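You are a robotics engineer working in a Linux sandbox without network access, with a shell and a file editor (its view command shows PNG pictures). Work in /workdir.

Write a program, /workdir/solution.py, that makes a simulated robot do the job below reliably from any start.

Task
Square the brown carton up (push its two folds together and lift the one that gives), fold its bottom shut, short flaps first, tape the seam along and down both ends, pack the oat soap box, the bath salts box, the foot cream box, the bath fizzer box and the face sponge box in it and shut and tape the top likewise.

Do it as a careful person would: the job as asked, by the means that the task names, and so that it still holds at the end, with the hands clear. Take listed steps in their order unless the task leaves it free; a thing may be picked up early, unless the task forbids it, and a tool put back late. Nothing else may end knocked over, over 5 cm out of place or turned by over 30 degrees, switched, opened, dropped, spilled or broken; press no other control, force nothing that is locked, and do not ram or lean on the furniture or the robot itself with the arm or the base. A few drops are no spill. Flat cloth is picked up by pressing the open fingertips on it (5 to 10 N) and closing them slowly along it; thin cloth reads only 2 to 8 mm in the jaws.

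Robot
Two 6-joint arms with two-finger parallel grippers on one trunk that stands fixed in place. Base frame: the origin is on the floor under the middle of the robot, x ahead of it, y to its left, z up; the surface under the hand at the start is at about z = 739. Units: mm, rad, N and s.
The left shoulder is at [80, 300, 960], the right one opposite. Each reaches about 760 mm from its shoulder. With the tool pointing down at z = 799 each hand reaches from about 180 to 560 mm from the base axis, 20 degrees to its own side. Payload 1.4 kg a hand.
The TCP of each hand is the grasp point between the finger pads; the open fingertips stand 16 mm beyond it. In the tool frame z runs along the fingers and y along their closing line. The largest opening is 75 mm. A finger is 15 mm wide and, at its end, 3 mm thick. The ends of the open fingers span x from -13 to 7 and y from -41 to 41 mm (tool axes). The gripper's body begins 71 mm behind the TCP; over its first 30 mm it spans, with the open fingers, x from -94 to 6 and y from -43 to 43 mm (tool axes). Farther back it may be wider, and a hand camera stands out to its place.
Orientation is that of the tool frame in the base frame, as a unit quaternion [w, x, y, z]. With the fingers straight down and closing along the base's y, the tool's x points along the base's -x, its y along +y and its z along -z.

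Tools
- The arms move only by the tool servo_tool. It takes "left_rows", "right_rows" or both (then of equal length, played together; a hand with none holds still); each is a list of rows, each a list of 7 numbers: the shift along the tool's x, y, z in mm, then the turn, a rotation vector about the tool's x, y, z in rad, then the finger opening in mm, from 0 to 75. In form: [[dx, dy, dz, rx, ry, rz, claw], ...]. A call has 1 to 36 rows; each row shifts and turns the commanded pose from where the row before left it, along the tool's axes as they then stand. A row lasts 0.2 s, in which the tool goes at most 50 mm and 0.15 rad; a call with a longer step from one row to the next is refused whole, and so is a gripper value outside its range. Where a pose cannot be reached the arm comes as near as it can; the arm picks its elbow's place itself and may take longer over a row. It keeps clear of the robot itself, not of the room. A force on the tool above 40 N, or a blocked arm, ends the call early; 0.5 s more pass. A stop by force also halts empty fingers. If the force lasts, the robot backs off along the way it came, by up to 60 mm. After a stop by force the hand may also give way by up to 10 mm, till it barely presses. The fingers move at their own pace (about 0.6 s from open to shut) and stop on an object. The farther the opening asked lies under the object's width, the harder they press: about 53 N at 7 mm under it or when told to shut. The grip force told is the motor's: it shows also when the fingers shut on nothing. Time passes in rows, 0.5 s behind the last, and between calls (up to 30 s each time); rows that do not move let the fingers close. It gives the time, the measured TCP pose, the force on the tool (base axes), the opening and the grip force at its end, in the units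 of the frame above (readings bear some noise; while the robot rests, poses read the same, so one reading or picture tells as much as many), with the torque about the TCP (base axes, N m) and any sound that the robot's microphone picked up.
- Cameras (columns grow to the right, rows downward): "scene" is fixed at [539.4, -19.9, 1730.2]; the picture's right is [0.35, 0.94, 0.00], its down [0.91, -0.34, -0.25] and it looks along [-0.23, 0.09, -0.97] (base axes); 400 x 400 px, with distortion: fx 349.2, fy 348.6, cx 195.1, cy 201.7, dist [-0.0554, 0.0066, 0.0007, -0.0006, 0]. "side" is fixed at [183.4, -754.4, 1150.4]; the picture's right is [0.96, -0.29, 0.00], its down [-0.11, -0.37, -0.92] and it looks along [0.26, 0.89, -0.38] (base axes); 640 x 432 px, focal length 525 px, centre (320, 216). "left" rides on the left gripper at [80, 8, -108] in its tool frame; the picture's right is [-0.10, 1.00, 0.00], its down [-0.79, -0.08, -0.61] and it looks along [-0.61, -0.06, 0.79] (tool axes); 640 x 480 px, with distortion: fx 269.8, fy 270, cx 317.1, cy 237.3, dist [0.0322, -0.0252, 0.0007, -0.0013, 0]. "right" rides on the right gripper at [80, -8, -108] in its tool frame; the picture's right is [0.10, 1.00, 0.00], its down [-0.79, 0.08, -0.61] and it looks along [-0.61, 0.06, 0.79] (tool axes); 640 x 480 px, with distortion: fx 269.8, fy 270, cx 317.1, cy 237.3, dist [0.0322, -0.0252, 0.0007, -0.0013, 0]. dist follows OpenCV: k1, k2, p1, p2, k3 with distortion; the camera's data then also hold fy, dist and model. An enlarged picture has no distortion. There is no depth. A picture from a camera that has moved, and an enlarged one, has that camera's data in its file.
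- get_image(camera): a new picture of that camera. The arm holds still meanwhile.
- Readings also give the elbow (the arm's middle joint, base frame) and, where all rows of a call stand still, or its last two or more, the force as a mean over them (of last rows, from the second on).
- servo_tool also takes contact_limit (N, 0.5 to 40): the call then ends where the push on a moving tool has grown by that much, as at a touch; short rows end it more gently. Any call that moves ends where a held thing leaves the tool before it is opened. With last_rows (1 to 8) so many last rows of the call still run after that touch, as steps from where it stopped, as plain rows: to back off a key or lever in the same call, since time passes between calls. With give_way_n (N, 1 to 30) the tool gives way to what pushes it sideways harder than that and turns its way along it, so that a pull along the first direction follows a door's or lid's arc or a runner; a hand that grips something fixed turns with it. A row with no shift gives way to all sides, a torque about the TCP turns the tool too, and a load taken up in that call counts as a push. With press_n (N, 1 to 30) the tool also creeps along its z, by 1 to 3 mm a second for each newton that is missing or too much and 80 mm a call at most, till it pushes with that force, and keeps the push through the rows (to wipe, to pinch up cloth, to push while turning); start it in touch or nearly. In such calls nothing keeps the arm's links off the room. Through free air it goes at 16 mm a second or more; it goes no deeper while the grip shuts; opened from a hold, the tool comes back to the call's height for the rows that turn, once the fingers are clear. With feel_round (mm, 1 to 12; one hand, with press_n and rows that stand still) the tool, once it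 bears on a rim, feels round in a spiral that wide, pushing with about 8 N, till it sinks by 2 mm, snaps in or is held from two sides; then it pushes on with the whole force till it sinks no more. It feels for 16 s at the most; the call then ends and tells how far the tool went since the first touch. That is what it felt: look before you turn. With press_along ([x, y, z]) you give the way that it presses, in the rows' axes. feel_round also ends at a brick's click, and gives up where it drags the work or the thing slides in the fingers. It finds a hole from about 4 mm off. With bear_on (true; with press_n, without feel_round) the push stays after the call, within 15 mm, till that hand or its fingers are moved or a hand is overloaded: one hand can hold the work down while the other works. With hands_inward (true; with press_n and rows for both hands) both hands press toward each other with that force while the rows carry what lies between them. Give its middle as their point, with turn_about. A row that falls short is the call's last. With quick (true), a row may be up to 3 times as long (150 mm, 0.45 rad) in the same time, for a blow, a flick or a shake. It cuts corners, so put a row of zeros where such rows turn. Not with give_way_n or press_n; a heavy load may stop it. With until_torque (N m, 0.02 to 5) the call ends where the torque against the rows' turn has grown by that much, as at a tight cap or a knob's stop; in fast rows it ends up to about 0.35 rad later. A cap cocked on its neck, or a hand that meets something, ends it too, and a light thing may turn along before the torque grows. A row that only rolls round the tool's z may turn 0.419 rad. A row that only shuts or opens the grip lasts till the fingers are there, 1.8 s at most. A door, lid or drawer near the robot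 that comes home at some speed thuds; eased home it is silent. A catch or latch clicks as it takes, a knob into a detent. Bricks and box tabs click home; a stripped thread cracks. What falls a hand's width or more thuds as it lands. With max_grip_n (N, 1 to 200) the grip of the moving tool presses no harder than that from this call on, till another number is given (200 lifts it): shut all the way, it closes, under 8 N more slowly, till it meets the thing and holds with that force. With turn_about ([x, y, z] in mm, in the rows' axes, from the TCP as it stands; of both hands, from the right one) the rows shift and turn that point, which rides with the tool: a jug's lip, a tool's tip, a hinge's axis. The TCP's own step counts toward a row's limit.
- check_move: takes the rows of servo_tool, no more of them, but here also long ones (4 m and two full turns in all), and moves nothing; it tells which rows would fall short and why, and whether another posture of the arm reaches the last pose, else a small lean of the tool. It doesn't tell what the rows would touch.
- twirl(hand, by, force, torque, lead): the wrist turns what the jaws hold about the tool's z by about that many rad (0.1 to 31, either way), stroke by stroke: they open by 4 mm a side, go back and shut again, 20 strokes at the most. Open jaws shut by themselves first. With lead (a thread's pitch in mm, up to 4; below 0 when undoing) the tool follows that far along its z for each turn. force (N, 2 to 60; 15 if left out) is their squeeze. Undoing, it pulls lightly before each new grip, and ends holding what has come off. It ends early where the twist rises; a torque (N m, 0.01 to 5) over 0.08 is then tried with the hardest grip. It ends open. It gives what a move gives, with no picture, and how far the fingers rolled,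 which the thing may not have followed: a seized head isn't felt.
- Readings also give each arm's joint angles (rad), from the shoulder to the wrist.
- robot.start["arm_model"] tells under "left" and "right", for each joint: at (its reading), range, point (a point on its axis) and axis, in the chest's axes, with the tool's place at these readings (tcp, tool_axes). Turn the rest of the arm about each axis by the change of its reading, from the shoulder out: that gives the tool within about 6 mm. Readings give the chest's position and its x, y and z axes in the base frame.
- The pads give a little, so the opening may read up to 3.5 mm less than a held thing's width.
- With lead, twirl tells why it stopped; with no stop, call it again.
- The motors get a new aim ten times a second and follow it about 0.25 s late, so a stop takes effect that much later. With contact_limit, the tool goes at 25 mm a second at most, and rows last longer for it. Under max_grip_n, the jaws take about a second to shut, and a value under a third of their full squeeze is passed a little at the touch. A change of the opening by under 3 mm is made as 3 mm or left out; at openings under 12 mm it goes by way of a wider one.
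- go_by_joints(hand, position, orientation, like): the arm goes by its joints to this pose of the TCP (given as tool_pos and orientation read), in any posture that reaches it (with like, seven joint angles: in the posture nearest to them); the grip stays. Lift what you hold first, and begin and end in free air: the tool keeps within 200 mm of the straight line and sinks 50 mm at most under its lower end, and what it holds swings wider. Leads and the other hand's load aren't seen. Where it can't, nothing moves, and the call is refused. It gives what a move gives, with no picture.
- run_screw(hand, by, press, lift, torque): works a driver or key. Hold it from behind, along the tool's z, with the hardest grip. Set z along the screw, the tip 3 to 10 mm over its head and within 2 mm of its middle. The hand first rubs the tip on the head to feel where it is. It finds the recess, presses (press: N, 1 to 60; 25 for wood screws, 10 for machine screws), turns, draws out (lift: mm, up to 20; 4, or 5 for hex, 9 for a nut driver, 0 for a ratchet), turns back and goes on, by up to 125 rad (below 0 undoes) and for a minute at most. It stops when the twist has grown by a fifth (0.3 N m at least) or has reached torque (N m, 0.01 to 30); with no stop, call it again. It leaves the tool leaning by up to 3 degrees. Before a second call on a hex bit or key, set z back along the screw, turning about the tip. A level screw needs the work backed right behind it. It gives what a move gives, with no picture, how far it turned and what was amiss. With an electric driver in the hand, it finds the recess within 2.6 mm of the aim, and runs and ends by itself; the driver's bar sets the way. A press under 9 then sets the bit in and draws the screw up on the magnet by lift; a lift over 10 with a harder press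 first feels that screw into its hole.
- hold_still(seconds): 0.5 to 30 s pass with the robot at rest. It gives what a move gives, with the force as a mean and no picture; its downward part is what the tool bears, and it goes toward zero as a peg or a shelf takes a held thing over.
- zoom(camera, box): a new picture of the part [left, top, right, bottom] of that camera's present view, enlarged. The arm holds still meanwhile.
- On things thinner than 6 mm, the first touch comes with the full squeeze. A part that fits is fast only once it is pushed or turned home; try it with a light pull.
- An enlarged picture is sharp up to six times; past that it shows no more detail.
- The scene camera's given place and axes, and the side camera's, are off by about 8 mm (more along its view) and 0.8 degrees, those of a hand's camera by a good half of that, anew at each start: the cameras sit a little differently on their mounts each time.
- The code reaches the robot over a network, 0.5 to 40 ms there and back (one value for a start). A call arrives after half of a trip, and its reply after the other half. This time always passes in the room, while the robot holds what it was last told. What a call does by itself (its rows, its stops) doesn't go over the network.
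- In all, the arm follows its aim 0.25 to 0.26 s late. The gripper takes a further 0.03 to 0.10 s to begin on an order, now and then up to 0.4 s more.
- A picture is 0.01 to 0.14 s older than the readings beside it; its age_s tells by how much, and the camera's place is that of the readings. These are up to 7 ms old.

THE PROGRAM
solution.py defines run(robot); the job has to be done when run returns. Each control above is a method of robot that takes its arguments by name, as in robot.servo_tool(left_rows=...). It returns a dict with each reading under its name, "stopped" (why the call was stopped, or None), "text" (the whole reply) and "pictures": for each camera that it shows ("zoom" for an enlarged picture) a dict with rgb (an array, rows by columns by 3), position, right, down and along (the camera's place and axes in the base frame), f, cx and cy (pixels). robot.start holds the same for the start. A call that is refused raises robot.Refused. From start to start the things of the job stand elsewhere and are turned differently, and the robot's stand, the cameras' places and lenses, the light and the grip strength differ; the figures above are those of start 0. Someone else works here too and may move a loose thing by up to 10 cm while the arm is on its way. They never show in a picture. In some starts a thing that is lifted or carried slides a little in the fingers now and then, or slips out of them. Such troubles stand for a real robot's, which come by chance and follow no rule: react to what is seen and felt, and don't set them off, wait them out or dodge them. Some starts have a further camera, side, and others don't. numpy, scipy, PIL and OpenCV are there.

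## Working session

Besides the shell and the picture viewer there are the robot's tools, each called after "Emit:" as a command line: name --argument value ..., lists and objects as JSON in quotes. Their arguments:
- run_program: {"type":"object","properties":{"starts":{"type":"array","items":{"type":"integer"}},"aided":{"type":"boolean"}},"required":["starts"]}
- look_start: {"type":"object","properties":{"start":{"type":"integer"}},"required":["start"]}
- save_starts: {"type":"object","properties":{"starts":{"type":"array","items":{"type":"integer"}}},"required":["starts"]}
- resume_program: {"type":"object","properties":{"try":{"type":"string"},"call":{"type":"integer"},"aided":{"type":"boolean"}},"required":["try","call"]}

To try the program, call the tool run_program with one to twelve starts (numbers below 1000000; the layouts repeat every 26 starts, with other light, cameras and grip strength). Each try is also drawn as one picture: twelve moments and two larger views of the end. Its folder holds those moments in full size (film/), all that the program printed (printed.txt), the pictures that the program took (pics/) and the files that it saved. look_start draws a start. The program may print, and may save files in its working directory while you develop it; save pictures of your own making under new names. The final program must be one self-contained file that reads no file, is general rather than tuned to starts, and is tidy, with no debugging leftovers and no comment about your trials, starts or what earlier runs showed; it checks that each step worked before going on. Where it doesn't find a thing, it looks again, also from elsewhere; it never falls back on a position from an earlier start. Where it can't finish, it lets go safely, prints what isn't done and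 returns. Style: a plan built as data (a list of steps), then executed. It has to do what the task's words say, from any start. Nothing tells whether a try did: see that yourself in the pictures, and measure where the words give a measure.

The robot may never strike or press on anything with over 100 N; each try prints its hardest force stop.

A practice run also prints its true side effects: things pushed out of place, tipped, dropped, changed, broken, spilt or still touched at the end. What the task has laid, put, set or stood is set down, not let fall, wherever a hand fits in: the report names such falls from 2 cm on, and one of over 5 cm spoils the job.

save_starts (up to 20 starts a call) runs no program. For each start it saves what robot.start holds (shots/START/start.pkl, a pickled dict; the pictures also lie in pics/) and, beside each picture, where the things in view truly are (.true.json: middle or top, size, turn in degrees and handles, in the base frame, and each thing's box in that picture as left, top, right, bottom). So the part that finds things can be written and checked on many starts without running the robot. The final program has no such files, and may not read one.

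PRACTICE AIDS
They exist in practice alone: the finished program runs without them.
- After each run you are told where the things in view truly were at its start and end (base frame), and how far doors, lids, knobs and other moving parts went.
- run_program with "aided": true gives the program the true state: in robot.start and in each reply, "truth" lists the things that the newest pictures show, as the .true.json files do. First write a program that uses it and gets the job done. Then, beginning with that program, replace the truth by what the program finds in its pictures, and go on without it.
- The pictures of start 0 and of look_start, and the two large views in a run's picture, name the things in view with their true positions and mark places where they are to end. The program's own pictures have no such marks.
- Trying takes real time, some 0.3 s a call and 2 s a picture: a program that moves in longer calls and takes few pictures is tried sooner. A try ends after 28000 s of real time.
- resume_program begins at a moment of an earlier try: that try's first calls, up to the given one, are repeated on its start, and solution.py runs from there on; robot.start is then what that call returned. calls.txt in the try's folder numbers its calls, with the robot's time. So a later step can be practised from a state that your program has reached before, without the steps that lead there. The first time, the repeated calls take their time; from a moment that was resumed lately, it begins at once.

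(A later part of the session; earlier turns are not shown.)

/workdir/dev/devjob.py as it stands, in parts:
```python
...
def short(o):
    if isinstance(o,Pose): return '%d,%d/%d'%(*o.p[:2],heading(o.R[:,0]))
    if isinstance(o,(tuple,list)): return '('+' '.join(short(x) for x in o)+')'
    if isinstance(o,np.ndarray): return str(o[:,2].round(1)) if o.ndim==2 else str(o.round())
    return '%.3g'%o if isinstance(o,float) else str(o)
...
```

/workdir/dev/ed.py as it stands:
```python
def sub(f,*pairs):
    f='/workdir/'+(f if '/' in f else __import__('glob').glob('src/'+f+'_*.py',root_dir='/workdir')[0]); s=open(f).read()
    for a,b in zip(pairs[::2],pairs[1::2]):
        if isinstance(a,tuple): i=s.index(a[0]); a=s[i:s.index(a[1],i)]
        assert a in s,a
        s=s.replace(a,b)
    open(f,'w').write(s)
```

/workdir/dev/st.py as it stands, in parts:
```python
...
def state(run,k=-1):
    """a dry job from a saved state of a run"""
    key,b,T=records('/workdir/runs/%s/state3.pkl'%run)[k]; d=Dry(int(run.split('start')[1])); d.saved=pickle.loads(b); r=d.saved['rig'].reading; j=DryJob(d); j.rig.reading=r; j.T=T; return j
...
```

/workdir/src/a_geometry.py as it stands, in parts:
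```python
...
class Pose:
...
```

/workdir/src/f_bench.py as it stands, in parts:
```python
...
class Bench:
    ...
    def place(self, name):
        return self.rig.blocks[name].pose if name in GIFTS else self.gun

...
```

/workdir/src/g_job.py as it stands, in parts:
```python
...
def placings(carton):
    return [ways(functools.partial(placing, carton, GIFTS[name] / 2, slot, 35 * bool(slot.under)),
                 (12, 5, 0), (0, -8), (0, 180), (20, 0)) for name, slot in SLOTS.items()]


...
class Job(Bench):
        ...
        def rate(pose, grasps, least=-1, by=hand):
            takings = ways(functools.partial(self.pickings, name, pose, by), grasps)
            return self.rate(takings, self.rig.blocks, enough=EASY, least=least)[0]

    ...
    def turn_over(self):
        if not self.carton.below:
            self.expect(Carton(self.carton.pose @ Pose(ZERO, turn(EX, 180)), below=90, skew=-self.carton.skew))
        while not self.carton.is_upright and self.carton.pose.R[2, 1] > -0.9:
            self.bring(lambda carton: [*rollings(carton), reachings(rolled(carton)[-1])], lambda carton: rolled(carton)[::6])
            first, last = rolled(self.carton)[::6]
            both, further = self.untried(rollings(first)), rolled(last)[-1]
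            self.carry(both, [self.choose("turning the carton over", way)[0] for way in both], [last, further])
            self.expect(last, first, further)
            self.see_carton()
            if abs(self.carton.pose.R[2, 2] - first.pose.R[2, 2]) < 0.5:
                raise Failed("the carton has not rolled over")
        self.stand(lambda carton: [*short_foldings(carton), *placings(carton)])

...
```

```bash
cd /workdir && cat src/d_find.py; cat dry.sh; cat dev/dstep.py; cat lg.sh at.sh
```

```text
from c_vision import *

# ---------------------------------------------------------------- finding things

GIFTS = {"oat soap box": vec(82, 52, 32), "bath salts box": vec(90, 50, 38), "foot cream box": vec(115, 36, 32),
         "bath fizzer box": vec(50, 50, 40), "face sponge box": vec(55, 45, 30)}
NEAR, FAR = 48, 160
FLUTE = 7.63
HUB, HANDLE = vec(-105, 60, 26), vec(-230, 33, 0)
# Colours in light and in shade, as the logarithms of red (real) and blue (imaginary) over green.
PALETTE = {"oat soap box": (0.08 - 0.48j, 0.18 - 0.63j, 0.27 - 0.8j),
           "bath salts box": (-0.33, -0.6 - 0.02j),
           "foot cream box": (0.05 + 0.2j, 0.25 + 0.4j),
           "bath fizzer box": (0.45 - 0.35j, 0.53 - 0.2j, 0.58 - 0.45j, 0.66 - 0.58j),
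           "face sponge box": (-0.21 - 0.26j, -0.38 - 0.37j),
           "tape gun": (0.4, 0.75 - 0.05j, 1 - 0.1j),
           "wood": (0.17 - 0.31j, 0.26 - 0.44j, 0.35 - 0.47j),
           "tape": (0.43 - 0.68j, 0.55 - 0.83j),
           "tray": (-0.15 - 0.08j, -0.07 - 0.14j),
           "other": (0, 0.08 - 0.12j, 0.22 - 0.15j, 0.31 - 0.22j)}


def tones(view, dark=4):
    return np.log(cv2.GaussianBlur(view.rgb.astype(np.float32), None, 0.8) + dark)


@functools.lru_cache(maxsize=32)
def likeness(view, tint):
    """How clearly each pixel has a colour of the palette; the colour cast is judged by the wood."""
    red, green, blue = cv2.split(tones(view, 25))
    colour, wood = red - green + 1j * (blue - green), 0.25 - 0.38j
    woody = colour[np.abs(colour / wood - 1) < 0.25] / wood
    if len(woody) > colour.size / 10:
        colour -= 1j * wood * np.median(woody.imag)
    gaps = {name: np.min([np.abs(colour - c) for c in colours], 0) for name, colours in PALETTE.items()}
    own = gaps.pop(tint)
    return np.float32(np.clip(0.5 + 12 * (np.min(list(gaps.values()), 0) - own), 0, 1))


def consensus(views, tint, points, screens=()):
    """The mean likeness of the points to a tint, and the number of views that show them."""
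    seen = np.array([in_sight(view, points, screens) for view in views])
    like = np.array([sample(likeness(view, tint), view.pixels(points)) for view in views])
    return (like * seen).sum(0) / np.maximum(seen.sum(0), 1), seen.sum(0)


def level(x, y, z, yaw):
    return Pose((x, y, z), turn(UP, yaw))


@functools.lru_cache(maxsize=None)
def rim(*half):
    """The ends of short stretches along the edges of a block."""
    ends = []
    for axis in np.flatnonzero(half):
        count = math.ceil(half[axis] / 13)
        step = np.eye(3)[axis] * half[axis] / count
        places = [np.unique([-h, h]) for h in half]
        places[axis] = step[axis] * np.arange(1 - count, count, 2)
        ends += [(p - step, p + step) for p in itertools.product(*places)]
    return np.array(ends)


def stretches(blocks):
    return np.vstack([block.pose @ rim(*block.half) for block in blocks])


def in_sight(view, points, blocks):
    free = view.sees(points)
    for block in blocks:
        eye, way = block.pose.inverse() @ view.pose.p, (points - view.pose.p) @ block.pose.R + 1e-9
        half = np.maximum(block.half - 1, 0.01) * np.sign(way)
        enter, leave = ((-half - eye) / way).max(-1), ((half - eye) / way).min(-1)
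        free &= (enter > leave) | (leave < 0) | ((1 - enter) * norm(way) < 3)
    return free


class Tracer:
    """Lays the edges of blocks over those in some views; with a tint, their outline over its outline."""

    def __init__(self, views, tint=None, screens=()):
        self.views, self.tint, self.screens, self.fields = views, tint, list(screens), []
        for view in views:
            if tint:
                image = cv2.morphologyEx(likeness(view, tint), cv2.MORPH_CLOSE, np.ones((5, 5)))
                if tint != "wood":
                    image[ndimage.binary_erosion(ndimage.binary_fill_holes(image > 0.5))] = 1
                image = cv2.GaussianBlur(image, None, 1)[..., None] / 3
            else:
                image = tones(view) / 1.7
            down, right = np.gradient(image, axis=(0, 1))
            doubled = np.square(right + 1j * down).sum(-1)
            slope = np.sqrt(np.abs(doubled)).astype(np.float32) + 1e-6
            field = doubled / slope / np.hypot(cv2.dilate(slope, np.ones((5, 5))), 0.025)
            self.fields.append(np.dstack([field.real, field.imag]).astype(np.float32))

    def shown(self, blocks):
        """Each view, its edge field, its pixels to a mm, and the stretches that it shows."""
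        ends = stretches(blocks)
        for view, field in zip(self.views, self.fields):
            chosen = in_sight(view, ends.mean(1), blocks + self.screens) & view.sees(ends).all(1)
            chosen &= norm(np.diff(view.pixels(ends), axis=1))[:, 0] > 3
            if self.tint:
                beyond = ends.mean(1) + unit(ends.mean(1) - view.pose.p)
                chosen &= (np.abs(blocks[0].pose.inverse() @ beyond) > blocks[0].half).any(1)
            if chosen.any():
                yield view, field, view.focal[0] / norm(ends.mean((0, 1)) - view.pose.p), chosen

    @staticmethod
    def response(field, ends, count):
        """How much of an edge runs between each two pixels."""
        a, b = ends[..., 0, :], ends[..., 1, :]
        x, y = np.moveaxis(unit(b - a + 1e-6), -1, 0)
        mean = sum(sample(field, a + (b - a) * (k + 0.5) / count) for k in range(count)) / count
        return mean[..., 0] * (y * y - x * x) - mean[..., 1] * 2 * x * y

    def search(self, shape, pose, reach, yaws, step=6, keep=3):
        """The best few poses within reach of a guess, for shape(pose)."""
        shifts = ground((-reach, -reach), (reach + 1, reach + 1), 0, step)
        scores, blurred = np.zeros((len(yaws), *shifts.shape[:2])), {}
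        for score, yaw in zip(scores, yaws):
            blocks = shape(Pose(pose.p, turn(UP, yaw) @ pose.R))
            for view, field, scale, chosen in self.shown(blocks):
                if view not in blurred:
                    blur = 0.5 * step * scale
                    blurred[view] = math.hypot(blur, 1.3) * (cv2.GaussianBlur(field, None, blur)
                                                             - cv2.GaussianBlur(field, None, 4 * blur))
                ends = stretches(blocks)[chosen] + shifts[:, :, None, None]
                score += (self.response(blurred[view], view.pixels(ends), 2)
                          * view.sees(ends.mean(-2))).sum(-1)
        peaks = np.argwhere(scores == ndimage.maximum_filter(scores, 5))
        peaks = sorted(peaks, key=lambda k: -scores[tuple(k)])[:keep]
        return [Pose(pose.p + shifts[i, j], turn(UP, yaws[k]) @ pose.R) for k, i, j in peaks]

    def scan(self, blocks, reach):
        """For each view the shown stretches, their normals, and their pixels and responses up to so many mm aside."""
        ends = stretches(blocks)
        for view, field, scale, chosen in self.shown(blocks):
            pixels = view.pixels(ends[chosen])
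            normal = unit(pixels[:, 1] - pixels[:, 0])[:, ::-1] * (1, -1)
            offsets = np.linspace(-reach, reach, 2 * int(2 * reach * scale) + 3) * scale
            moved = pixels + (offsets[:, None, None] * normal)[:, :, None]
            yield view, chosen, normal / scale, moved.mean(2), self.response(field, moved, 6)

    def snap(self, blocks, reach):
        """For the stretches in each view, the nearest clear edge within so many mm."""
        for view, chosen, normal, pixels, response in self.scan(blocks, reach):
            weight = 1 - 0.4 * np.linspace([-1], [1], len(response)) ** 2
            best = (response * weight).argmax(0), np.arange(len(normal))
            yield view, chosen, pixels[best], normal, np.maximum(response[best], 0)

    def cut_edge(self, line, screens):
        """How much speaks for a cut edge of the board along a line: a straight edge, and the flutes in it."""
        self.screens, before, total = screens, self.screens, 0
        along = np.arange(-8 * FLUTE, 8 * FLUTE, FLUTE / 6)
        for view, chosen, _, _, response in self.scan([line], 3):
            aside = np.outer(range(-4, 5), unit(np.cross(line.pose.R[:, 1], line.pose.p - view.pose.p)))
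            green = np.log(view.colours(line.pose @ np.outer(along, EY) + aside[:, None])[..., 1] + 10.0)
            flutes = np.abs((green * np.exp(2j * np.pi * along / FLUTE)).mean(1)).max()
            total += (response - 0.25).sum(1).max() + 50 * chosen.mean() * max(0, flutes - 0.02)
        self.screens = before
        return total

    def support(self, blocks, part=slice(None)):
        """The clearness of the edges along all shown stretches of the blocks, or of a part of them."""
        owner = np.concatenate([np.full(len(rim(*b.half)), k) for k, b in enumerate(blocks)])
        wanted = np.isin(owner, np.arange(len(blocks))[part])
        return np.concatenate([[0]] + [clear[wanted[chosen]] for _, chosen, _, _, clear in self.snap(blocks, 3)])

    def refine(self, shape, spread):
        """The numbers with which the edges of shape(numbers) fit best."""
        x = np.zeros(len(spread))
        for reach in (20, 12, 6, 4, 3) if self.tint else (8, 6, 4, 3):
            found = list(self.snap(shape(x), reach))

            def errors(x):
                middles = stretches(shape(x)).mean(1)
                return np.concatenate([[0]] + [((view.pixels(middles[chosen]) - at) * normal).sum(1)[clear > 0.25]
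                                               for view, chosen, at, normal, clear in found])

            x = adjust(errors, vec(*spread), (reach, 0.7 * reach), x)
        return x

    def locate(self, shape, guess, reach, yaws, step=6):
        """The level pose near a guess that fits shape(pose) best, and its support."""
        found = []
        for rough in self.search(shape, guess, reach, yaws, step):
            def placed(x):
                return Pose(rough.p + (x[0], x[1], 0), turn(UP, x[2]) @ rough.R)
            found.append(placed(self.refine(lambda x: shape(placed(x)), (8, 8, 6))))
        best = max(found, key=lambda pose: self.support(shape(pose)).sum())
        return best, self.support(shape(best)).mean()


def solid(size):
    return lambda pose: [Block(pose, vec(*size) / 2)]


def ring(pose, radius):
    return [Block(pose @ level(0, 0, 0, a) @ Pose(radius * EX), radius / 7 * EY) for a in range(0, 360, 18)]


def gun_shape(gun):
    """The red parts of the tape gun: its handle and the rim of its hub."""
    return [Block(gun @ Pose(HANDLE), vec(62, 9.7, 14.5))] + ring(gun @ Pose(HUB), 34.5)


def fit_reel(view, gun, spread):
    """The numbers with which the dark ring round the hub of gun(numbers) fits a close view."""
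    x, radius = np.zeros(len(spread)), 36.7
    spokes = np.arange(25, 49, 0.1)[:, None, None] * [turn(UP, a) @ EX for a in range(0, 360, 3)]

    def face(x):
        return gun(x) @ Pose(HUB - 1.2 * UP)

    for _ in range(2 if (face(x).inverse() @ view.pose.p)[2] > 40 else 0):
        points = face(x) @ spokes
        red = np.log(sample(np.float32(view.rgb[..., 0]), view.pixels(points)) + 6)
        dark = ndimage.gaussian_filter1d(red, 7, 0, order=2) * ndimage.minimum_filter1d(view.sees(points), 30, 0)
        rays = (points[dark.argmax(0), range(dark.shape[1])] - view.pose.p)[dark.max(0) > 0.006]

        def errors(x):
            eye, way = face(x).inverse() @ view.pose.p, rays @ face(x).R
            return norm(eye - way * eye[2] / way[:, 2:]) - radius

        fit = adjust(errors, vec(*spread), (8, 4, 2, 1, 0.5, 0.3, 0.3), x)
        if (np.abs(errors(fit)) < 0.4).sum() > 20:
            x = fit
    return x


def find_table(views, z):
    """The least rectangle round all wood that is seen at a height."""
    points = ground((0, -1000), (1100, 900), z, 5)
    like, seen = consensus(views, "wood", points)
    labels, _ = ndimage.label(ndimage.binary_opening(like > 0.5, iterations=2))
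    areas = np.bincount(labels[labels > 0], minlength=1)
    wood = points[areas[labels] > areas.max() / 8]
    if len(wood) < 4000:
        raise Failed("the table is not in sight")
    bare = points[(like < 0.3) & (seen > 0)]

    def bounds(yaw):
        R = turn(UP, yaw)
        low, high = np.percentile(wood @ R, (0.1, 99.9), axis=0)
        return Block(Pose(R @ (low + high) / 2 - 50 * UP, R), (high - low) / 2 + 50 * UP)

    def misfit(block):
        return (np.abs(block.pose.inverse() @ bare) < block.half)[:, :2].all(1).sum()

    return min(map(bounds, range(-40, 50)), key=misfit)


def spot(views, tint, area, height, size, screens=()):
    """Where over an area most of a tint is seen at a height, and how much."""
    points = area.pose @ ground(-area.half, area.half, area.half[2] + height, 5)
    like = ndimage.uniform_filter(consensus(views, tint, points, screens)[0], int(size / 5))
    return points.reshape(-1, 3)[like.argmax()], like.max()


def find_gift(views, area, name, sizes, tray, screens):
    """A box that lies on an area, on the tray where there is one; the first of its sizes is the likeliest."""
    place, amount = spot(views, name, area, 4 + sizes[0][2] / 2, 30, screens)
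    on_tray = not tray or (np.abs(tray.pose.inverse() @ place) < tray.half + 8)[:2].all()
    found, least = None, 0.25
    for size in sizes if amount > 0.3 else ():
        guess = Pose(place + (7 * on_tray - 4 + (size - sizes[0])[2] / 2) * UP)
        pose, support = Tracer(views, name, screens).locate(solid(size), guess, 60, range(0, 180, 10))
        find_gift.support = support  # DEV
        if support > least:
            found, least = Block(pose, size / 2), support + 0.04
    return found


def find_gun(views, table, guess=None):
    """The tape gun, near a guess or anywhere on the table."""
    if guess:
        rough, reach, yaws, least = guess @ Pose(HUB), 36, range(-15, 16, 3), 0.55
    else:
        place, amount = spot(views, "tape gun", table, 35 + HUB[2], 55)
        rough, reach, yaws, least = Pose(place), 12, range(-180, 180, 3), 0.25 if amount > 0.4 else 1
    hub, support = Tracer(views, "tape gun").locate(lambda hub: gun_shape(hub @ Pose(-HUB)), rough, reach, yaws)
    find_gun.support = support  # DEV
    return hub @ Pose(-HUB) if support > least else None


def find_tray(views, size, guess):
    pose, _ = Tracer(views, "wood").locate(solid(size), guess, 48, range(0, 180, 4))
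    return solid(size)(pose)[0]


def find_leaflet(views, table):
    sheet = solid((298, 420, 0))
    guess = table.pose @ Pose(table.half * (-1, 1, 1) + (500, -550, 130), turn(EY, -60))
    for reach, swing in ((80, 12), (200, 40)):
        pose, support = Tracer(views).locate(sheet, guess, reach, range(-swing, swing + 1, 4), 10)
        if support > 0.55:
            break
    return Block(pose.back(25), vec(150, 212, 28))


def flat_shape(flat):
    """The flat carton and the two slots between its upper flaps."""
    slots = [Block(flat @ Pose((-35, s * 88, 4)), 37 * EY) for s in (-1, 1)]
    return [Block(flat, vec(186, 126, 4))] + slots


class Carton(namedtuple("Carton", "pose flaps below skew", defaults=((0,) * 4, 0, 0))):
    """The carton. Its x runs along the long walls, its z to the end that is worked on.

    The flaps there go round from +x (short, long, short, long), in degrees inward;
    below is the angle of those at the other end, and skew how far it is from square.
    """

    @property
    def top(self):
        return self.pose @ Pose(51 * UP)

    @property
    def foot(self):
        """How far it reaches from its middle to the end that is not worked on."""
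        return 53 if self.below else 126

    @property
    def flat(self):
        """The pose that the lying carton would have if it were pressed flat."""
        return self.pose @ lying(Pose(), 90 - self.skew).pose.inverse()

    @property
    def is_flat(self):
        return self.skew == 90

    @property
    def is_upright(self):
        return self.pose.R[2, 2] > 0.9

    @property
    def is_shut(self):
        return min(self.flaps[1::2]) > 80

    def at(self, pose):
        """The carton at a pose; once it has stood, it takes the end to the robot's left for its +x."""
        if pose.R[1, 0] > 0 or not (self.below or self.is_upright):
            return self._replace(pose=pose)
        return self._replace(pose=pose @ level(0, 0, 0, 180), flaps=self.flaps[2:] + self.flaps[:2])

    def moved(self, move):
        """The carton shifted along x and y, and turned."""
        return self._replace(pose=Pose(self.pose.p + (*move[:2], 0), turn(UP, move[2]) @ self.pose.R))

    def course(self, last, steps):
        return [self._replace(pose=self.pose.toward(last, t)) for t in np.linspace(0, 1, steps + 1)]

    def bent(self, k, angle):
        return self._replace(flaps=(*self.flaps[:k], angle, *self.flaps[k + 1:]))

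    def bounds(self):
        low, high = self.foot, 54 + 72 * cos(min(90, *np.abs(self.flaps)))
        half = vec(114 + 72 * sin(self.skew) ** 2, 4 + 75 * cos(self.skew), (high + low) / 2)
        return Block(self.pose @ Pose(UP * (high - low) / 2), half)

    def panels(self):
        """Four walls, four flaps at the end that is worked on, four at the other."""
        short = turn(UP, -self.skew)
        sides = [Pose(112 * EX, short), level(*short @ EY * 77, 90)]
        sides = [self.pose @ level(0, 0, 0, yaw) @ side for yaw in (0, 180) for side in sides]
        halves = [vec(0, 77, 47), vec(0, 112, 51)] * 2
        panels = list(map(Block, sides, halves))
        for s, angles in ((1, self.flaps), (-1, [self.below] * 4)):
            for side, half, angle in zip(sides, halves, angles):
                hinge = side @ Pose(s * half[2] * UP, turn(EY, -s * angle))
                panels.append(Block(hinge @ Pose(s * 37.5 * UP), vec(0, half[1] - 3, 37.5)))
        return panels


def lying(flat, angle):
    """The flat carton, opened till its short walls stand at an angle."""
    return Carton(flat @ Pose((75 * cos(angle) - 75, 0, 72 * sin(angle)), axes(-EY, -EX)), skew=90 - angle)


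def find_carton(tracer, guess, reach):
    """The carton that fits best near a guess, and how clearly its edges show.

    A wide search allows for more skew, and for a foot that rests on something.
    """
    def merit(carton):
        return (tracer.support(carton.panels()) - 0.3).sum()

    def flap_merit(k, angle):
        panels = carton.bent(k, angle).panels()
        pose, half = panels[4 + k]
        return tracer.cut_edge(Block(pose @ Pose(half * UP), half * EY), panels) - abs(angle - guess.flaps[k]) / 40

    def refined(carton, tilt=0):
        def changed(x):
            pose = Pose(carton.pose.p + x[:3], Rotation.from_rotvec(np.radians(x[3:6])).as_matrix() @ carton.pose.R)
            return Carton(pose, tuple(carton.flaps + x[7:]), carton.below, carton.skew + x[6])
        return changed(tracer.refine(lambda x: changed(x).panels(), [8, 8, 2 * tilt, tilt, tilt, 5, 3] + 4 * [0 if carton.is_shut else 3]))

    wide = reach > NEAR
    yaws = range(-(reach // 12) * 4, reach // 3 + 1, 4)
    if guess.is_flat:
        pose, support = tracer.locate(flat_shape, guess.flat, reach, yaws, 8)
        return lying(pose, 0), min(support + 0.03, tracer.support(flat_shape(pose), [1, 2]).mean() + 0.08)

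    def searched(rough, *span):
        poses = tracer.search(lambda pose: rough._replace(pose=pose).panels(), rough.pose, *span)
        return [rough._replace(pose=pose) for pose in poses]

    carton = max(map(refined, searched(guess, reach, yaws, 8)), key=merit)
    if guess.is_upright and not guess.below and guess.flaps[1] < 30:
        skewed = [searched(carton._replace(skew=skew), 32, (-2, 2), 4, 1)[0] for skew in range(-21, 29, 7)]
        carton = max(carton, refined(max(skewed, key=merit)), key=merit)
    if guess.is_upright and not guess.is_shut:
        for k in (1, 3, 0, 2)[:4 if max(guess.flaps[1::2]) < 30 else 2]:
            angles = carton.flaps[k], *range(-21, 64 if k % 2 else 94, 3)
            carton = carton.bent(k, max(angles, key=functools.partial(flap_merit, k)))
        carton = refined(carton)
    return carton, tracer.support((refined(carton, 3) if wide else carton).panels()).mean()


def bare_spots(views, carton):
    """The number of places along the seam and down both ends that are seen to have no tape.

    The tape is redder than the card beside it, or brighter where it glares.
    """
    seam = [(x, 0, 2) for x in range(-100, 101, 20)] + [(x, 0, -z) for x in (-114, 114) for z in (16, 30)]
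    normals = np.array([UP if z > 0 else np.sign(x) * EX for x, _, z in seam]) @ carton.pose.R.T
    points = carton.top @ (np.array(seam)[:, None] + np.outer((-12, 12, -45, 45), EY))
    contrasts = np.full(len(seam), np.nan)
    for view in views:
        colours = sample(cv2.blur(tones(view, 10), (3, 3)), view.pixels(points))
        red, _, blue = (colours[:, :2] - colours[:, 2:].mean(1, keepdims=True)).T
        shown = view.sees(points).all(1) & ((unit(view.pose.p - points[:, 0]) * normals).sum(1) > 0.35)
        contrasts[shown] = np.fmax(contrasts, np.maximum(red - blue, red).min(0))[shown]
    bare_spots.contrasts = contrasts  # DEV
    return (contrasts < 0.1).sum()
# dry.sh A B [first last]
A=$1; B=$2; shift; shift
python3 dev/dry3.py $A $@ > /tmp/dA.txt 2>&1 & python3 dev/dry3.py $B $@ > /tmp/dB.txt 2>&1; wait
cat /tmp/dA.txt /tmp/dB.txt | python3 -c "
import sys,re
st='';n=0
for l in sys.stdin:
    l=l.rstrip()
    if l.startswith('=='): st=l.split()[1]; t=l
    if 'slide ' in l: n+=1
    if l.startswith('##'): print('slides',n,'\n'+l,end=' '); n=0; continue
    m=re.match(r'  ([a-z ]+) (-?\d\.\d\d) ',l)
    if l.startswith('  !') or (m and float(m[2])<0.03 and m[1]!='station') or not l.startswith(('  ','==')) or 'File' in l: print('[%s]'%st,re.sub(r' cpu\d+','',l).strip()[:100],end='; ')
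"
"""dstep.py FIRST LAST run run ...: dry run of some steps from saved states"""
import sys; sys.path.insert(0,'/workdir/dev')
from st import *
for r in sys.argv[3:]:
    print('#####',r); j=state(r,int(sys.argv[1])); j.t0=time.time()
    try: j.do(int(sys.argv[1]),int(sys.argv[2]),tries=1)
    except Stop: pass
# lg.sh RUN FROMSTEP [TOSTEP] [exclude]
sed -n "/^== $2 /,/^== ${3:-99} /p" runs/$1/log.txt | grep -vE "${4:-lags|roll |station}" | cut -c1-135
# at.sh RUN STEP : call number to resume from
t=$(grep "^== $2 " runs/$1/log.txt | sed 's/.*(\([0-9]*\) s.*/\1/'); awk -v t=$t '$4=="hold_still" && $2>t-1.2 && $2<t+1.2 {n=$1} END {print n}' runs/$1/calls.txt
```

```bash
cd /workdir && cat dev/dry3.py; cat dev/st.py; cat dev/ed.py; cat dev/devjob.py
```

```text
"""dry3.py STARTS(comma) step step ...: offline run from a calibrated survey"""
import sys,os; os.environ['DRY']='1'; sys.path[:0]=['/workdir/dev','/workdir','/workdir/src']
from devjob import *
import tools,traceback
import g_job
g_job.bare_spots=lambda *a:0; g_job.bare_spots.contrasts=0
class Refused(Exception): pass
class Dry:
    Refused=Refused
    def __init__(s,n): s.S=s.start=tools.load(n%26); s.t=0; s.saved=None; s.seen=set()
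    def rep(s,**k):
        r=dict(s.S,text='clock:',pictures={},clock=s.t,stopped=None); r.update(k)
        for h,a in s.rig.arms.items():
            P=tool_pose(h,a.joints()); q=Rotation.from_matrix(P.R).as_quat(); F=a.aim.force
            r[h+'_tool_pos']=list(P.p); r[h+'_orientation']=[q[3],*q[:3]]; r[h+'_width']=max(a.aim.grip,22 if a.load.weight else 3); r[h+'_force']=list(-F)
        return r
    def servo_tool(s,max_grip_n=None,**k):
        s.t+=.2*max(len(v) for v in k.values())+.5
        for h,a in s.rig.arms.items():
            m=a.solve(a.aim.pose)[1]; B=[k for k,b in [*enumerate(ROBOT_BLOCKS),*s.rig.blocks.items()] if k not in('carton','table','tape gun','handle',*GIFTS) and block_gap(a.balls(a.joints()),b)[0]<3]
            w=(h,*[f.lineno for f in traceback.extract_stack() if 'g_job' in f.filename])
            if h+'_rows' in k and (m<.01 or B) and w not in s.seen: print('  !',w,'margin %.2f'%m,B); s.seen.add(w)
        if max_grip_n:
            h=list(k)[0][:-5]; a=s.rig.arms[h].aim; B=[b for n,b in s.rig.blocks.items() if n in GIFTS and norm(b.pose.p-a.pose.p)<40]
            if not B and a.grip==0: return s.rep()|{h+'_width':22}
            if B and a.grip==0: return s.rep()|{h+'_width':2*B[0].half[np.abs(a.pose.R[:,1]@B[0].pose.R).argmax()]}
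        return s.rep()
    def hold_still(s,seconds): s.t+=seconds; return s.rep()
    def get_image(s,camera): return s.rep(pictures={camera:s.S['pictures'][camera]})
    def zoom(s,camera,box): return s.rep(pictures={'zoom':s.S['pictures'][camera]})
class DryJob(Dev):
    def see_gun(s,views=None): s.mark('tape gun',s.gun)
    def see_gift(s,name,views=None): pass
    def see_load(s,*a): return 0
    def roll(s,*a): return Job.roll(s,*a) or 1
    def see_packed(s,n,box,views=None): s.packed[n]=Block(Pose((0,50*SLOTS[n].side,-25)),GIFTS[n]/2); s.rig.blocks.pop(n,0)
    def see_carton(s,views=None): views or s.eyes.watch(s.carton.pose.p); s.expect(s.carton)
def world(n):
    f='/workdir/cal/w%d.pkl'%n
    if not os.path.exists(f) and n>12:
        d=pickle.loads(records(sorted(glob.glob('/workdir/runs/*_start%d/state3.pkl'%n))[-1])[1][1]); B=d['rig'].blocks
        V=records(sorted(glob.glob('/workdir/runs/*_start%d/views.pkl'%n))[-1])[0]; B['table']=d['table']=tb=find_table(V[1],d['height']); B['wall']=Block(tb.pose@Pose((0,tb.half[1]+200,0)),vec(1500,200,1500))
        pickle.dump((B,dict(table=tb,height=d['height'],gun=d['gun'],gun_home=d['gun'],gifts={k:B[k].pose for k in GIFTS},flat=d['carton'].flat)),open(f,'wb'))
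    if not os.path.exists(f):
        if n<13: V,T,e,z,m=pickle.load(open('/workdir/cal/%d.pkl'%n,'rb'))
        else:
            S=tools.load(n); T=tools.truth(n); z=T['brown carton']['foot_top_z'][0]; rg=Rig(Dry(n)); bl=np.vstack([a.balls(a.joints())[0] for a in rg.arms.values()]); V=[View(c,S['pictures'][c],bl).masked() for c in ('scene','scene','left','right')]
        tb=find_table(V,z); P=lambda k:level(*T[k]['centre'],T[k]['yaw'])
        B={'table':tb,'leaflet':find_leaflet(V[1:4]+V[10:12]+V[18:],tb),'wall':Block(tb.pose@Pose((0,tb.half[1]+200,0)),vec(1500,200,1500))}
        for k in ('gift tray','tape tray'): B[k]=Block(P(k),vec(*T[k]['size'])/2)
        G=T['red tape gun']; gun=level(*G['handles'][0],G['yaw'])@Pose((233,-33,0))
        pickle.dump((B,dict(table=tb,height=z,gun=gun,gun_home=gun,gifts={k:P(k) for k in GIFTS},flat=P('brown carton')@Pose((75,0,z+7-T['brown carton']['centre'][2])))),open(f,'wb'))
    return pickle.load(open(f,'rb'))
def job(n):
    j=DryJob(Dry(n)); j.rig.blocks,d=world(n); j.__dict__.update(d); j.expect(lying(j.flat,0)); j.see_gun()
    for k in GIFTS: j.rig.blocks[k]=Block(j.gifts[k],GIFTS[k]/2)
    for a in j.rig.arms.values(): a.aim=Aim(a.pose_at(PARKED),75); a.command=a.aim.pose
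    return j
if __name__=='__main__':
    for n in map(int,sys.argv[1].split(',')):
        print('#####',n); j=job(n)
        try: j.do(*(list(map(int,sys.argv[2:])) or [1]),tries=1)
        except Stop: pass
def why(rig,paths,ignore=('carton','table')):
    for h,P in paths.items():
        o=[]
        for a in P:
            q,m=rig.arms[h].solve(a.pose); b=rig.arms[h].balls(q,a.grip); lim=np.minimum(q-JOINT_LOW,JOINT_HIGH-q)
            C=[(m-.05,'j%d'%lim.argmin() if lim.min()<=m else 'reach')]+[(block_gap(b[:,6:],k)[0]/25,'near%d'%i) for i,k in enumerate(a.near)]+[(block_gap(b,k)[0]/60,str(n)[:6]) for n,k in [*enumerate(ROBOT_BLOCKS),*rig.blocks.items()] if n not in ignore]
            o.append('%.2f:%s'%min(C))
        print('   ',h,*o)
import sys,os; os.environ['DRY']='1'; sys.path.insert(0,'/workdir/dev')
from dry3 import *
def state(run,k=-1):
    """a dry job from a saved state of a run"""
    key,b,T=records('/workdir/runs/%s/state3.pkl'%run)[k]; d=Dry(int(run.split('start')[1])); d.saved=pickle.loads(b); r=d.saved['rig'].reading; j=DryJob(d); j.rig.reading=r; j.T=T; return j
import json
from f3 import draw,crop
def view(j,run,name):
    """a calibrated view of a run's picture (only its own hand is masked)"""
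    f='/workdir/runs/%s/pics/%s'%(run,name); d=json.load(open(f+'.json')); d=d.get('camera',d); d['rgb']=tools.rd(f+'.png'); c=name.split('_')[1].replace('zoom','scene'); e=j.eyes
    v=View(c,d,np.array([[0,0,-5000,1.]]))
    if c in SIDE: q=e.angles(v); v.pose=j.rig.arms[c].pose_at(q)@e.mounts[c]; v.balls=j.rig.arms[c].balls(q,70)[0]
    v.pose=v.pose@e.slips[c]; return v.masked()
def sub(f,*pairs):
    f='/workdir/'+(f if '/' in f else __import__('glob').glob('src/'+f+'_*.py',root_dir='/workdir')[0]); s=open(f).read()
    for a,b in zip(pairs[::2],pairs[1::2]):
        if isinstance(a,tuple): i=s.index(a[0]); a=s[i:s.index(a[1],i)]
        assert a in s,a
        s=s.replace(a,b)
    open(f,'w').write(s)
import sys,traceback,contextlib; sys.path.insert(0,'/workdir/dev')
from dbg import *
from g_job import *
def short(o):
    if isinstance(o,Pose): return '%d,%d/%d'%(*o.p[:2],heading(o.R[:,0]))
    if isinstance(o,(tuple,list)): return '('+' '.join(short(x) for x in o)+')'
    if isinstance(o,np.ndarray): return str(o[:,2].round(1)) if o.ndim==2 else str(o.round())
    return '%.3g'%o if isinstance(o,float) else str(o)
def compare(s,what,f):
    T=s.rig.robot.T; I=lambda v:','.join('%d'%round(x) for x in v)
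    if not f: return 'NOTHING '+I(100*np.array(s.supports if what=='carton' else []))
    P=getattr(f,'pose',f); o='%s az%d'%(I(P.p[:2]),heading(P.R[:,0]))+(' sk%.1f f%s q%s'%(f.skew,I(f.flaps),I(100*np.array(s.supports))) if what=='carton' else '')
    try:
        if what=='carton':
            c=true_carton(T,1 if f.below else -1); return o+' | err %s a%.1f sk%.1f f%s'%(I(P.p-c.pose.p),wrap(heading(P.R[:,0])-heading(c.pose.R[:,0])),c.skew,I(np.nan_to_num(c.flaps,nan=-99)))
        if what=='tape gun': t=T['red tape gun']; return o+' | err %s a%.1f'%(I(P@(-233,33,0)-t['handles'][0]),wrap(heading(P.R[:,0])-t['yaw']))
        t=T['brown carton' if 'flat' in what else what]; return o+' | err %s a%.1f'%(I(P@(-75*('flat' in what),0,0)-t['centre']),wrap(heading(P.R[:,0])-t['yaw'],90))
    except Exception: return o
class Dev(Job):
    def __init__(s,robot):
        spy=Spy(robot); old=spy.saved()
        if old: s.__dict__.update(old); s.rig.robot=spy; s.rig.reading=spy.start; s.rig.sounds=[]; s.__dict__.setdefault('packed',{}); s.__dict__.setdefault('guesses',[s.carton]); s.rig.blocks.pop('gun',0) and s.mark('tape gun',s.gun)
        else:
            Job.__init__(s,spy); s.rig.cams={c:dict(p,rgb=np.zeros(np.shape(p['rgb'])[:2]+(1,),np.uint8)) for c,p in spy.start['pictures'].items() if c=='side'}
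        def keep():
            s.rig.reading={k:v for k,v in s.rig.reading.items() if k!='pictures'}; return s.__dict__
        spy.keep=keep; s.t0=time.time()
        if DRY: robot.rig=s.rig; robot.job=s
    def note(s,what,ease=None,option=None,views=None,**k):
        if ease is not None or option is not None: print(' ',what,'' if ease is None else '%.2f'%ease,short(option),'cpu%d'%(time.time()-s.t0) if DRY else '',flush=True)
        if 'failed' in k:
            if not DRY:
                print('  tips',*[s.carton.top.inverse()@(s.rig.pose(h)@TIP) for h in SIDE if s.carton],[f.lineno for f in traceback.extract_tb(sys.exc_info()[2]) if 'g_job' in f.filename]); snap(s.rig,'#%d'%s.rig.robot.n,SIDE,s.carton and s.carton.pose.p)
                views=[s.eyes.look('scene',s.carton and s.carton.pose.p),*map(s.eyes.look,SIDE)]
            s.left-=1
            if not s.left: raise Stop()
        if DRY: return
        if 'snap' in k: snap(s.rig,'#%d %s'%(s.rig.robot.n,what),[h for h,a in s.rig.arms.items() if a.aim.grip<70],k['snap'])
        if 'inside' in k:
            T=s.rig.robot.T; s.seenT={**getattr(s,'seenT',{}),**T}
            try: c=true_carton(T,1).pose
            except Exception: c=s.carton.pose+vec(-2,0,-1)
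            print('   in:',*['%s %s %d'%(n.split()[1],(c.inverse()@T[n]['centre']).round().astype(int),wrap(T[n].get('yaw',0)-heading(c.R[:,0]),180)) for n in GIFTS if n in T and norm(c.p-T[n]['centre'])<120])
        if 'found' in k: print('   saw',what,compare(s,what,k['found']),flush=True)
        if views:
            with open('views.pkl','ab') as f: pickle.dump((what,views,s.rig.robot.T,s.carton,s.height,s.rig.blocks,{h:s.rig.pose(h) for h in SIDE}),f)
    def do(s,first=0,last=None,tries=4):
        first=first or s.rig.robot.step
        if last and last<0: last=first-last
        for k,step in list(enumerate(PLAN))[first:last]:
            s.rig.wait(.5); print('== %d %s (%.0f s, #%d)'%(k,' '.join(step.goal.split()[:4]),s.rig.reading['clock'],s.rig.robot.n),flush=True); s.rig.robot.save(True); s.left=tries
            if not s.attempt(step): print('GIVEN UP'); break
        if last is None: s.attempt(Step('clear',Job.let_go))
        s.rig.wait(.5); s.rig.robot.save(True)
class Stop(Exception): pass
def logged(robot,*a):
    with open('log.txt','w') as f, contextlib.redirect_stdout(f):
        try: Dev(robot).do(*a)
        except Stop: print('STOPPED')
        except Exception: print('CRASH',traceback.format_exc()[-500:].replace('\n','|'))
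    L=open('log.txt').read().splitlines(); k=''
    for l in L:
        if l.startswith('=='): k=l.split()[1]
        elif l and l[0] not in ' #': print('[%s]'%k,l if 'CRASH' in l else l.split(': ',1)[-1][:70])
    print('last step',k)
```

```bash
cd /workdir && python3 - <<'E'
import sys; sys.path.insert(0,'dev')
from ed import sub
sub('c','''            if cos(slants[1]) <= -sight[2] <= cos(slants[0]):
                return {hand: [Aim(Pose(target - sight * distance - R @ mount.p, R), 75, ZERO, near)]}
''','''            place = target - sight * distance - R @ mount.p
            if cos(slants[1]) <= -sight[2] <= cos(slants[0]) and place[0] > 190:
                return {hand: [Aim(Pose(place, R), 75, ZERO, near)]}
''')
E
cat > /tmp/t1.py <<'E'
import sys; sys.path.insert(0,'/workdir/dev')
from st import *
for r in ['091_start2','091_start21','091_start30','091_start34']:
    j=state(r,9); c=j.carton
    print(r,short(c.pose),np.round(c.flaps))
    for cc in (c,c._replace(flaps=(0,)*4)):
        print('  ',[ '%.2f %s'%j.rate(w,['table'])[:2] for w in placings(cc)])
E
python3 /tmp/t1.py
```

```text
091_start2 424,-65/20 [-0.  2.  1.  1.]
   ['0.16 (12, -8, 0, 20)', '0.15 (0, -8, 0, 20)', '0.16 (12, -8, 0, 20)', '0.16 (12, -8, 0, 20)', '0.15 (5, -8, 0, 20)']
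   ['0.16 (12, -8, 0, 20)', '0.15 (0, -8, 0, 20)', '0.16 (12, -8, 0, 20)', '0.16 (12, -8, 0, 20)', '0.15 (5, -8, 0, 20)']
091_start21 386,-30/59 [ 0.  1. -1.  0.]
   ['0.32 (12, 0, 0, 20)', '0.26 (5, 0, 0, 20)', '0.27 (12, 0, 0, 20)', '0.33 (12, 0, 0, 20)', '0.26 (5, 0, 0, 20)']
   ['0.33 (12, 0, 0, 20)', '0.28 (0, 0, 0, 20)', '0.27 (12, 0, 0, 20)', '0.33 (12, 0, 0, 20)', '0.28 (0, 0, 0, 20)']
091_start30 396,-50/26 [-0. -1.  3.  1.]
   ['0.28 (12, 0, 0, 20)', '0.27 (0, 0, 0, 20)', '0.28 (12, 0, 0, 20)', '0.28 (12, 0, 0, 20)', '0.28 (5, 0, 0, 20)']
   ['0.28 (12, 0, 0, 20)', '0.27 (0, 0, 0, 20)', '0.28 (12, 0, 0, 20)', '0.28 (12, 0, 0, 20)', '0.28 (5, 0, 0, 20)']
091_start34 489,70/72 [-0.  2. -1. -1.]
   ['0.29 (12, 0, 180, 20)', '0.23 (5, 0, 180, 20)', '0.29 (12, 0, 180, 20)', '0.29 (12, 0, 180, 20)', '0.28 (5, 0, 180, 20)']
   ['0.29 (12, 0, 180, 20)', '0.28 (0, 0, 180, 20)', '0.29 (12, 0, 180, 20)', '0.29 (12, 0, 180, 20)', '0.28 (5, 0, 180, 20)']
```

```bash
cd /workdir && sed -i 's/self.stand(lambda carton: \[\*short_foldings(carton), \*placings(carton)\])/self.stand(lambda carton: [*placings(carton), *short_foldings(carton)])/' src/g_job.py && (python3 dev/dstep.py 7 10 091_start35 > /tmp/a.txt 2>&1 & python3 dev/dstep.py 7 10 091_start38 > /tmp/b.txt 2>&1; wait); cat /tmp/a.txt /tmp/b.txt | grep -v lags | cut -c1-170
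```

```text
##### 091_start35
== 7 turn the carton over (0 s, #1)
  station 0.10 (404 -185 77.9 234) cpu3
  slide 0.21 (441,-159/128 [ 0. 82. 10.] ((65 25 -50) (25 36 180))) cpu4
  station 0.14 (427 -210 92.3 124) cpu5
  slide 0.30 (426,-209/92 [117.   0.  10.] ((25 36 0) (65 25 230))) cpu5
  station 0.25 (427 -210 92.3 0) cpu6
  turning the carton over 0.42 (65 36 0) cpu6
  turning the carton over 0.34 (65 36 180) cpu6
  station -0.09 (376 -102 60.3 338) cpu31
  standing the carton up 0.41 (right -24 -1) cpu31
== 8 bring it within reach (106 s, #67)
  station 0.09 (376 -102 60.3 0) cpu36
== 9 pack the bath salts (107 s, #68)
  relay 0.25 (0.466 465,237/-14 [-0.  -0.2 -1. ]) cpu37
  grip  ([-0. -0. -0.] 50 0) cpu37
  packing the bath salts box 0.14 (12 0 180 180 20) cpu37
  grip  ([-0.  0. -0.] 50 0) cpu37
  low  [ 0. -0.  0.] cpu37
##### 091_start38
== 7 turn the carton over (0 s, #1)
  station 0.05 (322 -112 103 230) cpu11
  slide 0.28 (396,-111/122 [ 0. 82. 10.] ((65 36 0) (5 36 180))) cpu12
  station 0.08 (322 -112 103 115) cpu20
  slide 0.29 (321,-111/102 [117.   0.  10.] ((25 36 0) (45 36 180))) cpu20
  station 0.19 (322 -112 103 0) cpu20
  turning the carton over 0.49 (5 36 0) cpu20
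  turning the carton over 0.31 (25 25 230) cpu20
  station 0.13 (416 4.02 82.8 166) cpu28
  standing the carton up 0.30 (left 60 1) cpu29
== 8 bring it within reach (105 s, #68)
  station 0.25 (416 4.02 82.8 0) cpu29
== 9 pack the bath salts (106 s, #69)
  relay 0.10 (0.678 265,59/83 [-0.3  0.  -1. ]) cpu31
  grip  ([ 0. -0.  0.] 50 0) cpu31
  packing the bath salts box 0.10 (12 0 0 0 20) cpu32
  grip  ([-0.  0. -0.] 50 0) cpu32
  low  [ 0. -0.  0.] cpu32
```

```bash
cd /workdir && (sh dry.sh 10,17,19,23 15,16,18,22 > /tmp/dry1.txt 2>&1 &) ; sh lg.sh 091_start32 3 99 'lags|roll '; ls runs/091_start32 | head -30
```

```text
== 3 stand it with its (231 s, #99)
  station 0.13 (425 -156 120 141) 
  standing the carton up 0.27 (left 60 1) 
#103 hangs L e[ 1 -2  8] F[-4  3 -3] w3 c[ 427 -155  897] az119 w-86 th87.5 kb-2
   saw carton 423,-152 az120 sk3.0 f1,0,1,1 q60,22 | err 0,1,0 a-0.3 sk2.5 f1,1,1,0
== 4 fold the short bottom (266 s, #113)
  station 0.23 (423 -152 120 0) 
  creasing a flap 0.41 (right 24 1 0) 
#117 creased R e[-2  1 -7] F[0 1 1] w3 c[ 428 -156  870] az120 w-89 th87.4 lb46 ft1 lt1
   saw carton 430,-157 az120 sk2.6 f24,1,1,1 q60 | err 1,0,0 a0.8 sk2.4 f23,1,1,0
  creasing a flap 0.64 (right -36 -1 0) 
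#130 creased R e[-2 -5 -6] F[ 0 -1  1] w3 c[ 428 -157  870] az121 w-89 th90.3 lb23 rb47 ft1
   saw carton 427,-155 az122 sk1.3 f24,1,23,1 q60 | err 1,0,0 a-0.1 sk0.7 f23,1,23,0
  station 0.25 (427 -155 123 0) 
  the short flaps 0.27 ((15 0) (30 -30)) 
#142 in L e[-4  5 -3] F[ 3 -6  3] w0 R e[-5 -6 45] F[-4  6 26] w0 c[ 427 -152  870] az121 w-89 th89.3 fb11 lb145 rb73 lt1
   saw carton 423,-146 az122 sk2.9 f84,1,42,0 q59 | err 0,0,0 a0.8 sk2.2 f87,0,42,0
fold the short bottom flaps in: a short flap does not stay down
  tips [247.2  69.3 125.6] [-14.1 223.1  97.4] [630, 418]
#151 L e[0 1 1] F[0 0 1] w75 R e[-3  1 -1] F[0 0 0] w0 c[ 423 -146  870] az121 w-89 th87.8 lb87 rb42 lt1
   saw carton 423,-146 az122 sk2.9 f85,1,42,0 q60 | err -1,0,0 a0.8 sk2.2 f87,0,42,0
  station 0.19 (423 -146 123 0) 
  station 0.19 (423 -146 123 0) 
  the short flaps 0.27 ((15 0) (30 -30)) 
  >> stopped in row 18 (left hand): the force on the tool passed its limit at 50 N (the readings are from after the stop); the commande
fold the short bottom flaps in: stopped in row 18 (left hand): the force on the tool passed its limit at 50 N (the readings are from af
  tips [ 80.2  -6.2 -34.9] [-92.7  11.7 -81.4] [630, 410, 123]
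#165 L e[0 0 0] F[ 0 -1  0] w0 R e[0 0 0] F[ 2 -1 -1] w0 c[425 -58 870] az154 w-89 th90.6 lb112 rb41 lt1
   saw carton 420,-53 az153 sk-0.1 f84,-2,41,1 q58 | err 0,1,0 a1.2 sk-0.1 f87,0,41,0
  station 0.13 (420 -153 126 156) 
  slide 0.28 (419,-153/125 [  0. -82. -22.] ((0 55 55) (75 10 30))) 
   saw carton 420,-156 az125 sk2.9 f84,-2,43,1 q63 | err 0,0,0 a-0.4 sk2.6 f87,0,41,0
  station 0.25 (420 -156 125 0) 
  station 0.25 (420 -156 125 0) 
  the short flaps 0.27 ((15 0) (30 -30)) 
#200 in L e[-7  6 -1] F[ 2 -3  7] w0 R e[12 -6  7] F[-5  3  2] w0 c[ 418 -155  870] az124 w-89 th87.6 lb145 rb144 lt1
   saw carton 418,-154 az124 sk2.7 f85,-1,88,1 q63 | err 0,1,0 a0.0 sk2.4 f87,0,88,0
== 5 fold the long bottom (466 s, #210)
  station 0.10 (448 -134 149 84.1) 
  slide 0.26 (448,-133/148 [  0. -82. -22.] ((0 55 55) (75 10 30))) 
   saw carton 449,-135 az148 sk2.7 f84,-1,88,1 q61 | err -1,2,0 a0.8 sk2.6 f87,0,88,0
  station 0.19 (449 -135 149 0) 
  creasing a flap 0.21 (left -60 -1 0) 
#230 creased L e[-1  4  3] F[0 1 2] w3 R e[-1  1  2] F[0 0 0] w0 c[ 458 -129  874] az150 w-87 th88.4 fb44 lb88 rb88 lt1
   saw carton 455,-130 az150 sk2.4 f85,21,88,0 q61 | err -1,1,0 a0.4 sk2.1 f87,21,87,0
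  a long flap 0.43 (0 right ([ 0.   0.7 -0.7] 58 -0.807)) 
#241 long R e[-6  1  0] F[-4 -4 12] w0 c[ 469 -106  869] az151 w-89 th87.4 fb60 lb89 rb87 ft-1 lt1
   saw carton 463,-115 az152 sk2.4 f85,29,88,0 q60 | err -1,1,0 a-0.2 sk2.3 f88,29,87,0
fold the long bottom flaps over them: a long flap has not been folded
  tips [263.  -15.4 135.8] [107.5 187.7 204.3] [630, 435]
#250 L e[-5  2  1] F[ 0  2 -1] w74 R e[-2  0  4] F[0 0 0] w75 c[ 464 -116  870] az152 w-89 th87.7 fb29 lb88 rb87 kt6 lt1
   saw carton 463,-114 az152 sk2.4 f85,29,88,0 q59 | err -1,2,0 a0.6 sk2.3 f88,29,87,0
  station 0.10 (448 -134 148 33) 
  slide 0.28 (447,-134/148 [  0. -82. -22.] ((0 40 30) (0 10 45))) 
   saw carton 458,-139 az153 sk2.6 f86,28,87,1 q62 | err -1,1,0 a0.3 sk2.4 f88,29,87,0
  station 0.12 (458 -139 146 16) 
  slide 0.28 (457,-138/145 [  0. -82. -22.] ((0 40 30) (0 10 45))) 
   saw carton 466,-144 az150 sk2.9 f86,28,88,1 q62 | err 0,1,0 a1.5 sk2.6 f88,29,87,0
  station 0.12 (466 -134 146 18) 
  slide 0.28 (466,-134/146 [  0. -82. -22.] ((0 40 45) (0 10 45))) 
   saw carton 474,-142 az149 sk2.9 f85,29,88,1 q60 | err 0,1,0 a1.7 sk2.6 f88,29,87,0
  station 0.12 (459 -142 146 23) 
  a long flap 0.42 (0 right ([ 0.   0.7 -0.7] 58 -0.807)) 
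#309 long R e[-10   1  -1] F[-1 -1 13] w0 c[ 488 -115  869] az151 w-89 th87.4 fb60 lb89 rb87 ft-2 lt1
   saw carton 484,-123 az152 sk1.8 f84,31,88,0 q61 | err -1,0,0 a-1.2 sk1.6 f87,31,87,0
fold the long bottom flaps over them: a long flap has not been folded
  tips [259.1 -12.8 134.1] [150.3 160.2 201.5] [630, 435]
#318 L e[-2  1 -1] F[0 0 1] w75 R e[-3  1  3] F[1 0 1] w75 c[ 485 -124  870] az153 w-89 th88.4 fb31 lb87 rb87 kt6 lt1
   saw carton 485,-123 az152 sk1.9 f85,31,88,0 q60 | err 0,1,0 a0.1 sk1.6 f87,31,87,0
  station 0.10 (455 -153 144 58.4) 
  slide 0.28 (454,-153/144 [  0. -82. -22.] ((0 40 55) (0 10 45))) 
   saw carton 459,-158 az148 sk1.8 f84,31,87,1 q62 | err -1,1,0 a1.1 sk1.6 f87,31,87,0
  station 0.11 (459 -148 144 18) 
  slide 0.28 (458,-148/144 [  0. -82. -22.] ((0 40 55) (0 10 45))) 
   saw carton 465,-155 az147 sk2.1 f85,31,88,0 q61 | err -1,0,0 a-0.3 sk1.6 f87,31,87,0
  station 0.11 (465 -145 144 18) 
  slide 0.28 (465,-144/143 [  0. -82. -22.] ((0 55 45) (0 10 45))) 
   saw carton 473,-154 az148 sk2.0 f84,31,88,0 q60 | err 0,1,0 a2.5 sk1.6 f87,31,87,0
  station 0.11 (458 -144 145 26) 
  slide 0.28 (458,-144/144 [  0. -82. -22.] ((0 40 45) (0 10 45))) 
   saw carton 468,-152 az148 sk1.8 f84,31,88,0 q61 | err 0,0,0 a0.9 sk1.6 f87,31,87,0
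  station 0.11 (453 -152 145 23) 
  a long flap 0.43 (0 right ([ 0.   0.7 -0.7] 58 -0.807)) 
#393 long R e[-8  2 -3] F[-2 -1 13] w0 c[ 485 -122  869] az151 w-89 th88.3 fb61 lb89 rb87 ft-2 lt1
   saw carton 481,-130 az151 sk0.8 f84,33,88,1 q59 | err -1,1,0 a0.6 sk0.5 f87,32,87,0
fold the long bottom flaps over them: a long flap has not been folded
  tips [262.3  -8.1 133.8] [151.1 164.6 200.8] [630, 435]
#402 L e[-4  2 -1] F[0 1 0] w75 R e[-3  1  3] F[1 0 1] w75 c[ 482 -131  870] az151 w-89 th89.5 fb32 lb87 rb87 kt6 lt1
   saw carton 481,-130 az151 sk1.0 f84,33,88,0 q61 | err -1,1,0 a0.6 sk0.5 f87,32,87,0
  station 0.11 (466 -130 148 23) 
  slide 0.28 (466,-130/147 [  0. -82. -22.] ((0 40 30) (0 10 45))) 
   saw carton 473,-134 az151 sk1.4 f84,33,88,0 q59 | err 0,1,0 a-0.1 sk1.4 f87,32,87,0
  station 0.12 (458 -134 148 23) 
  slide 0.28 (458,-134/147 [  0. -82. -22.] ((0 40 30) (0 10 45))) 
   saw carton 469,-139 az152 sk1.6 f84,32,87,0 q59 | err 0,1,0 a0.7 sk1.4 f87,32,87,0
  station 0.12 (454 -129 149 26) 
  slide 0.28 (453,-128/148 [  0. -82. -22.] ((0 40 30) (0 10 45))) 
   saw carton 463,-134 az154 sk1.8 f84,33,88,0 q59 | err 0,1,0 a0.3 sk1.4 f87,32,87,0
  station 0.12 (463 -134 146 16) 
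  a long flap 0.43 (0 right ([ 0.   0.7 -0.7] 58 -0.807)) 
#461 long R e[-9  1 -3] F[-2 -1 12] w0 c[ 477 -105  869] az156 w-89 th88.5 fb61 lb89 rb87 ft-1 lt1
   saw carton 474,-113 az156 sk1.0 f84,33,88,1 q61 | err -1,0,0 a-0.2 sk0.4 f87,33,87,0
fold the long bottom flaps over them: a long flap has not been folded
  tips [258.7 -35.6 134.5] [161.8 150.5 202. ] [630, 435]
#470 L e[-3  5  0] F[-1  0  0] w75 R e[-3  0  4] F[0 0 0] w75 c[ 475 -113  870] az157 w-89 th89.6 fb33 lb87 rb87 kt6 lt1
STOPPED
calls.txt
film
film.png
log.txt
pics
printed.txt
solution.py
state3.pkl
views.pkl
```

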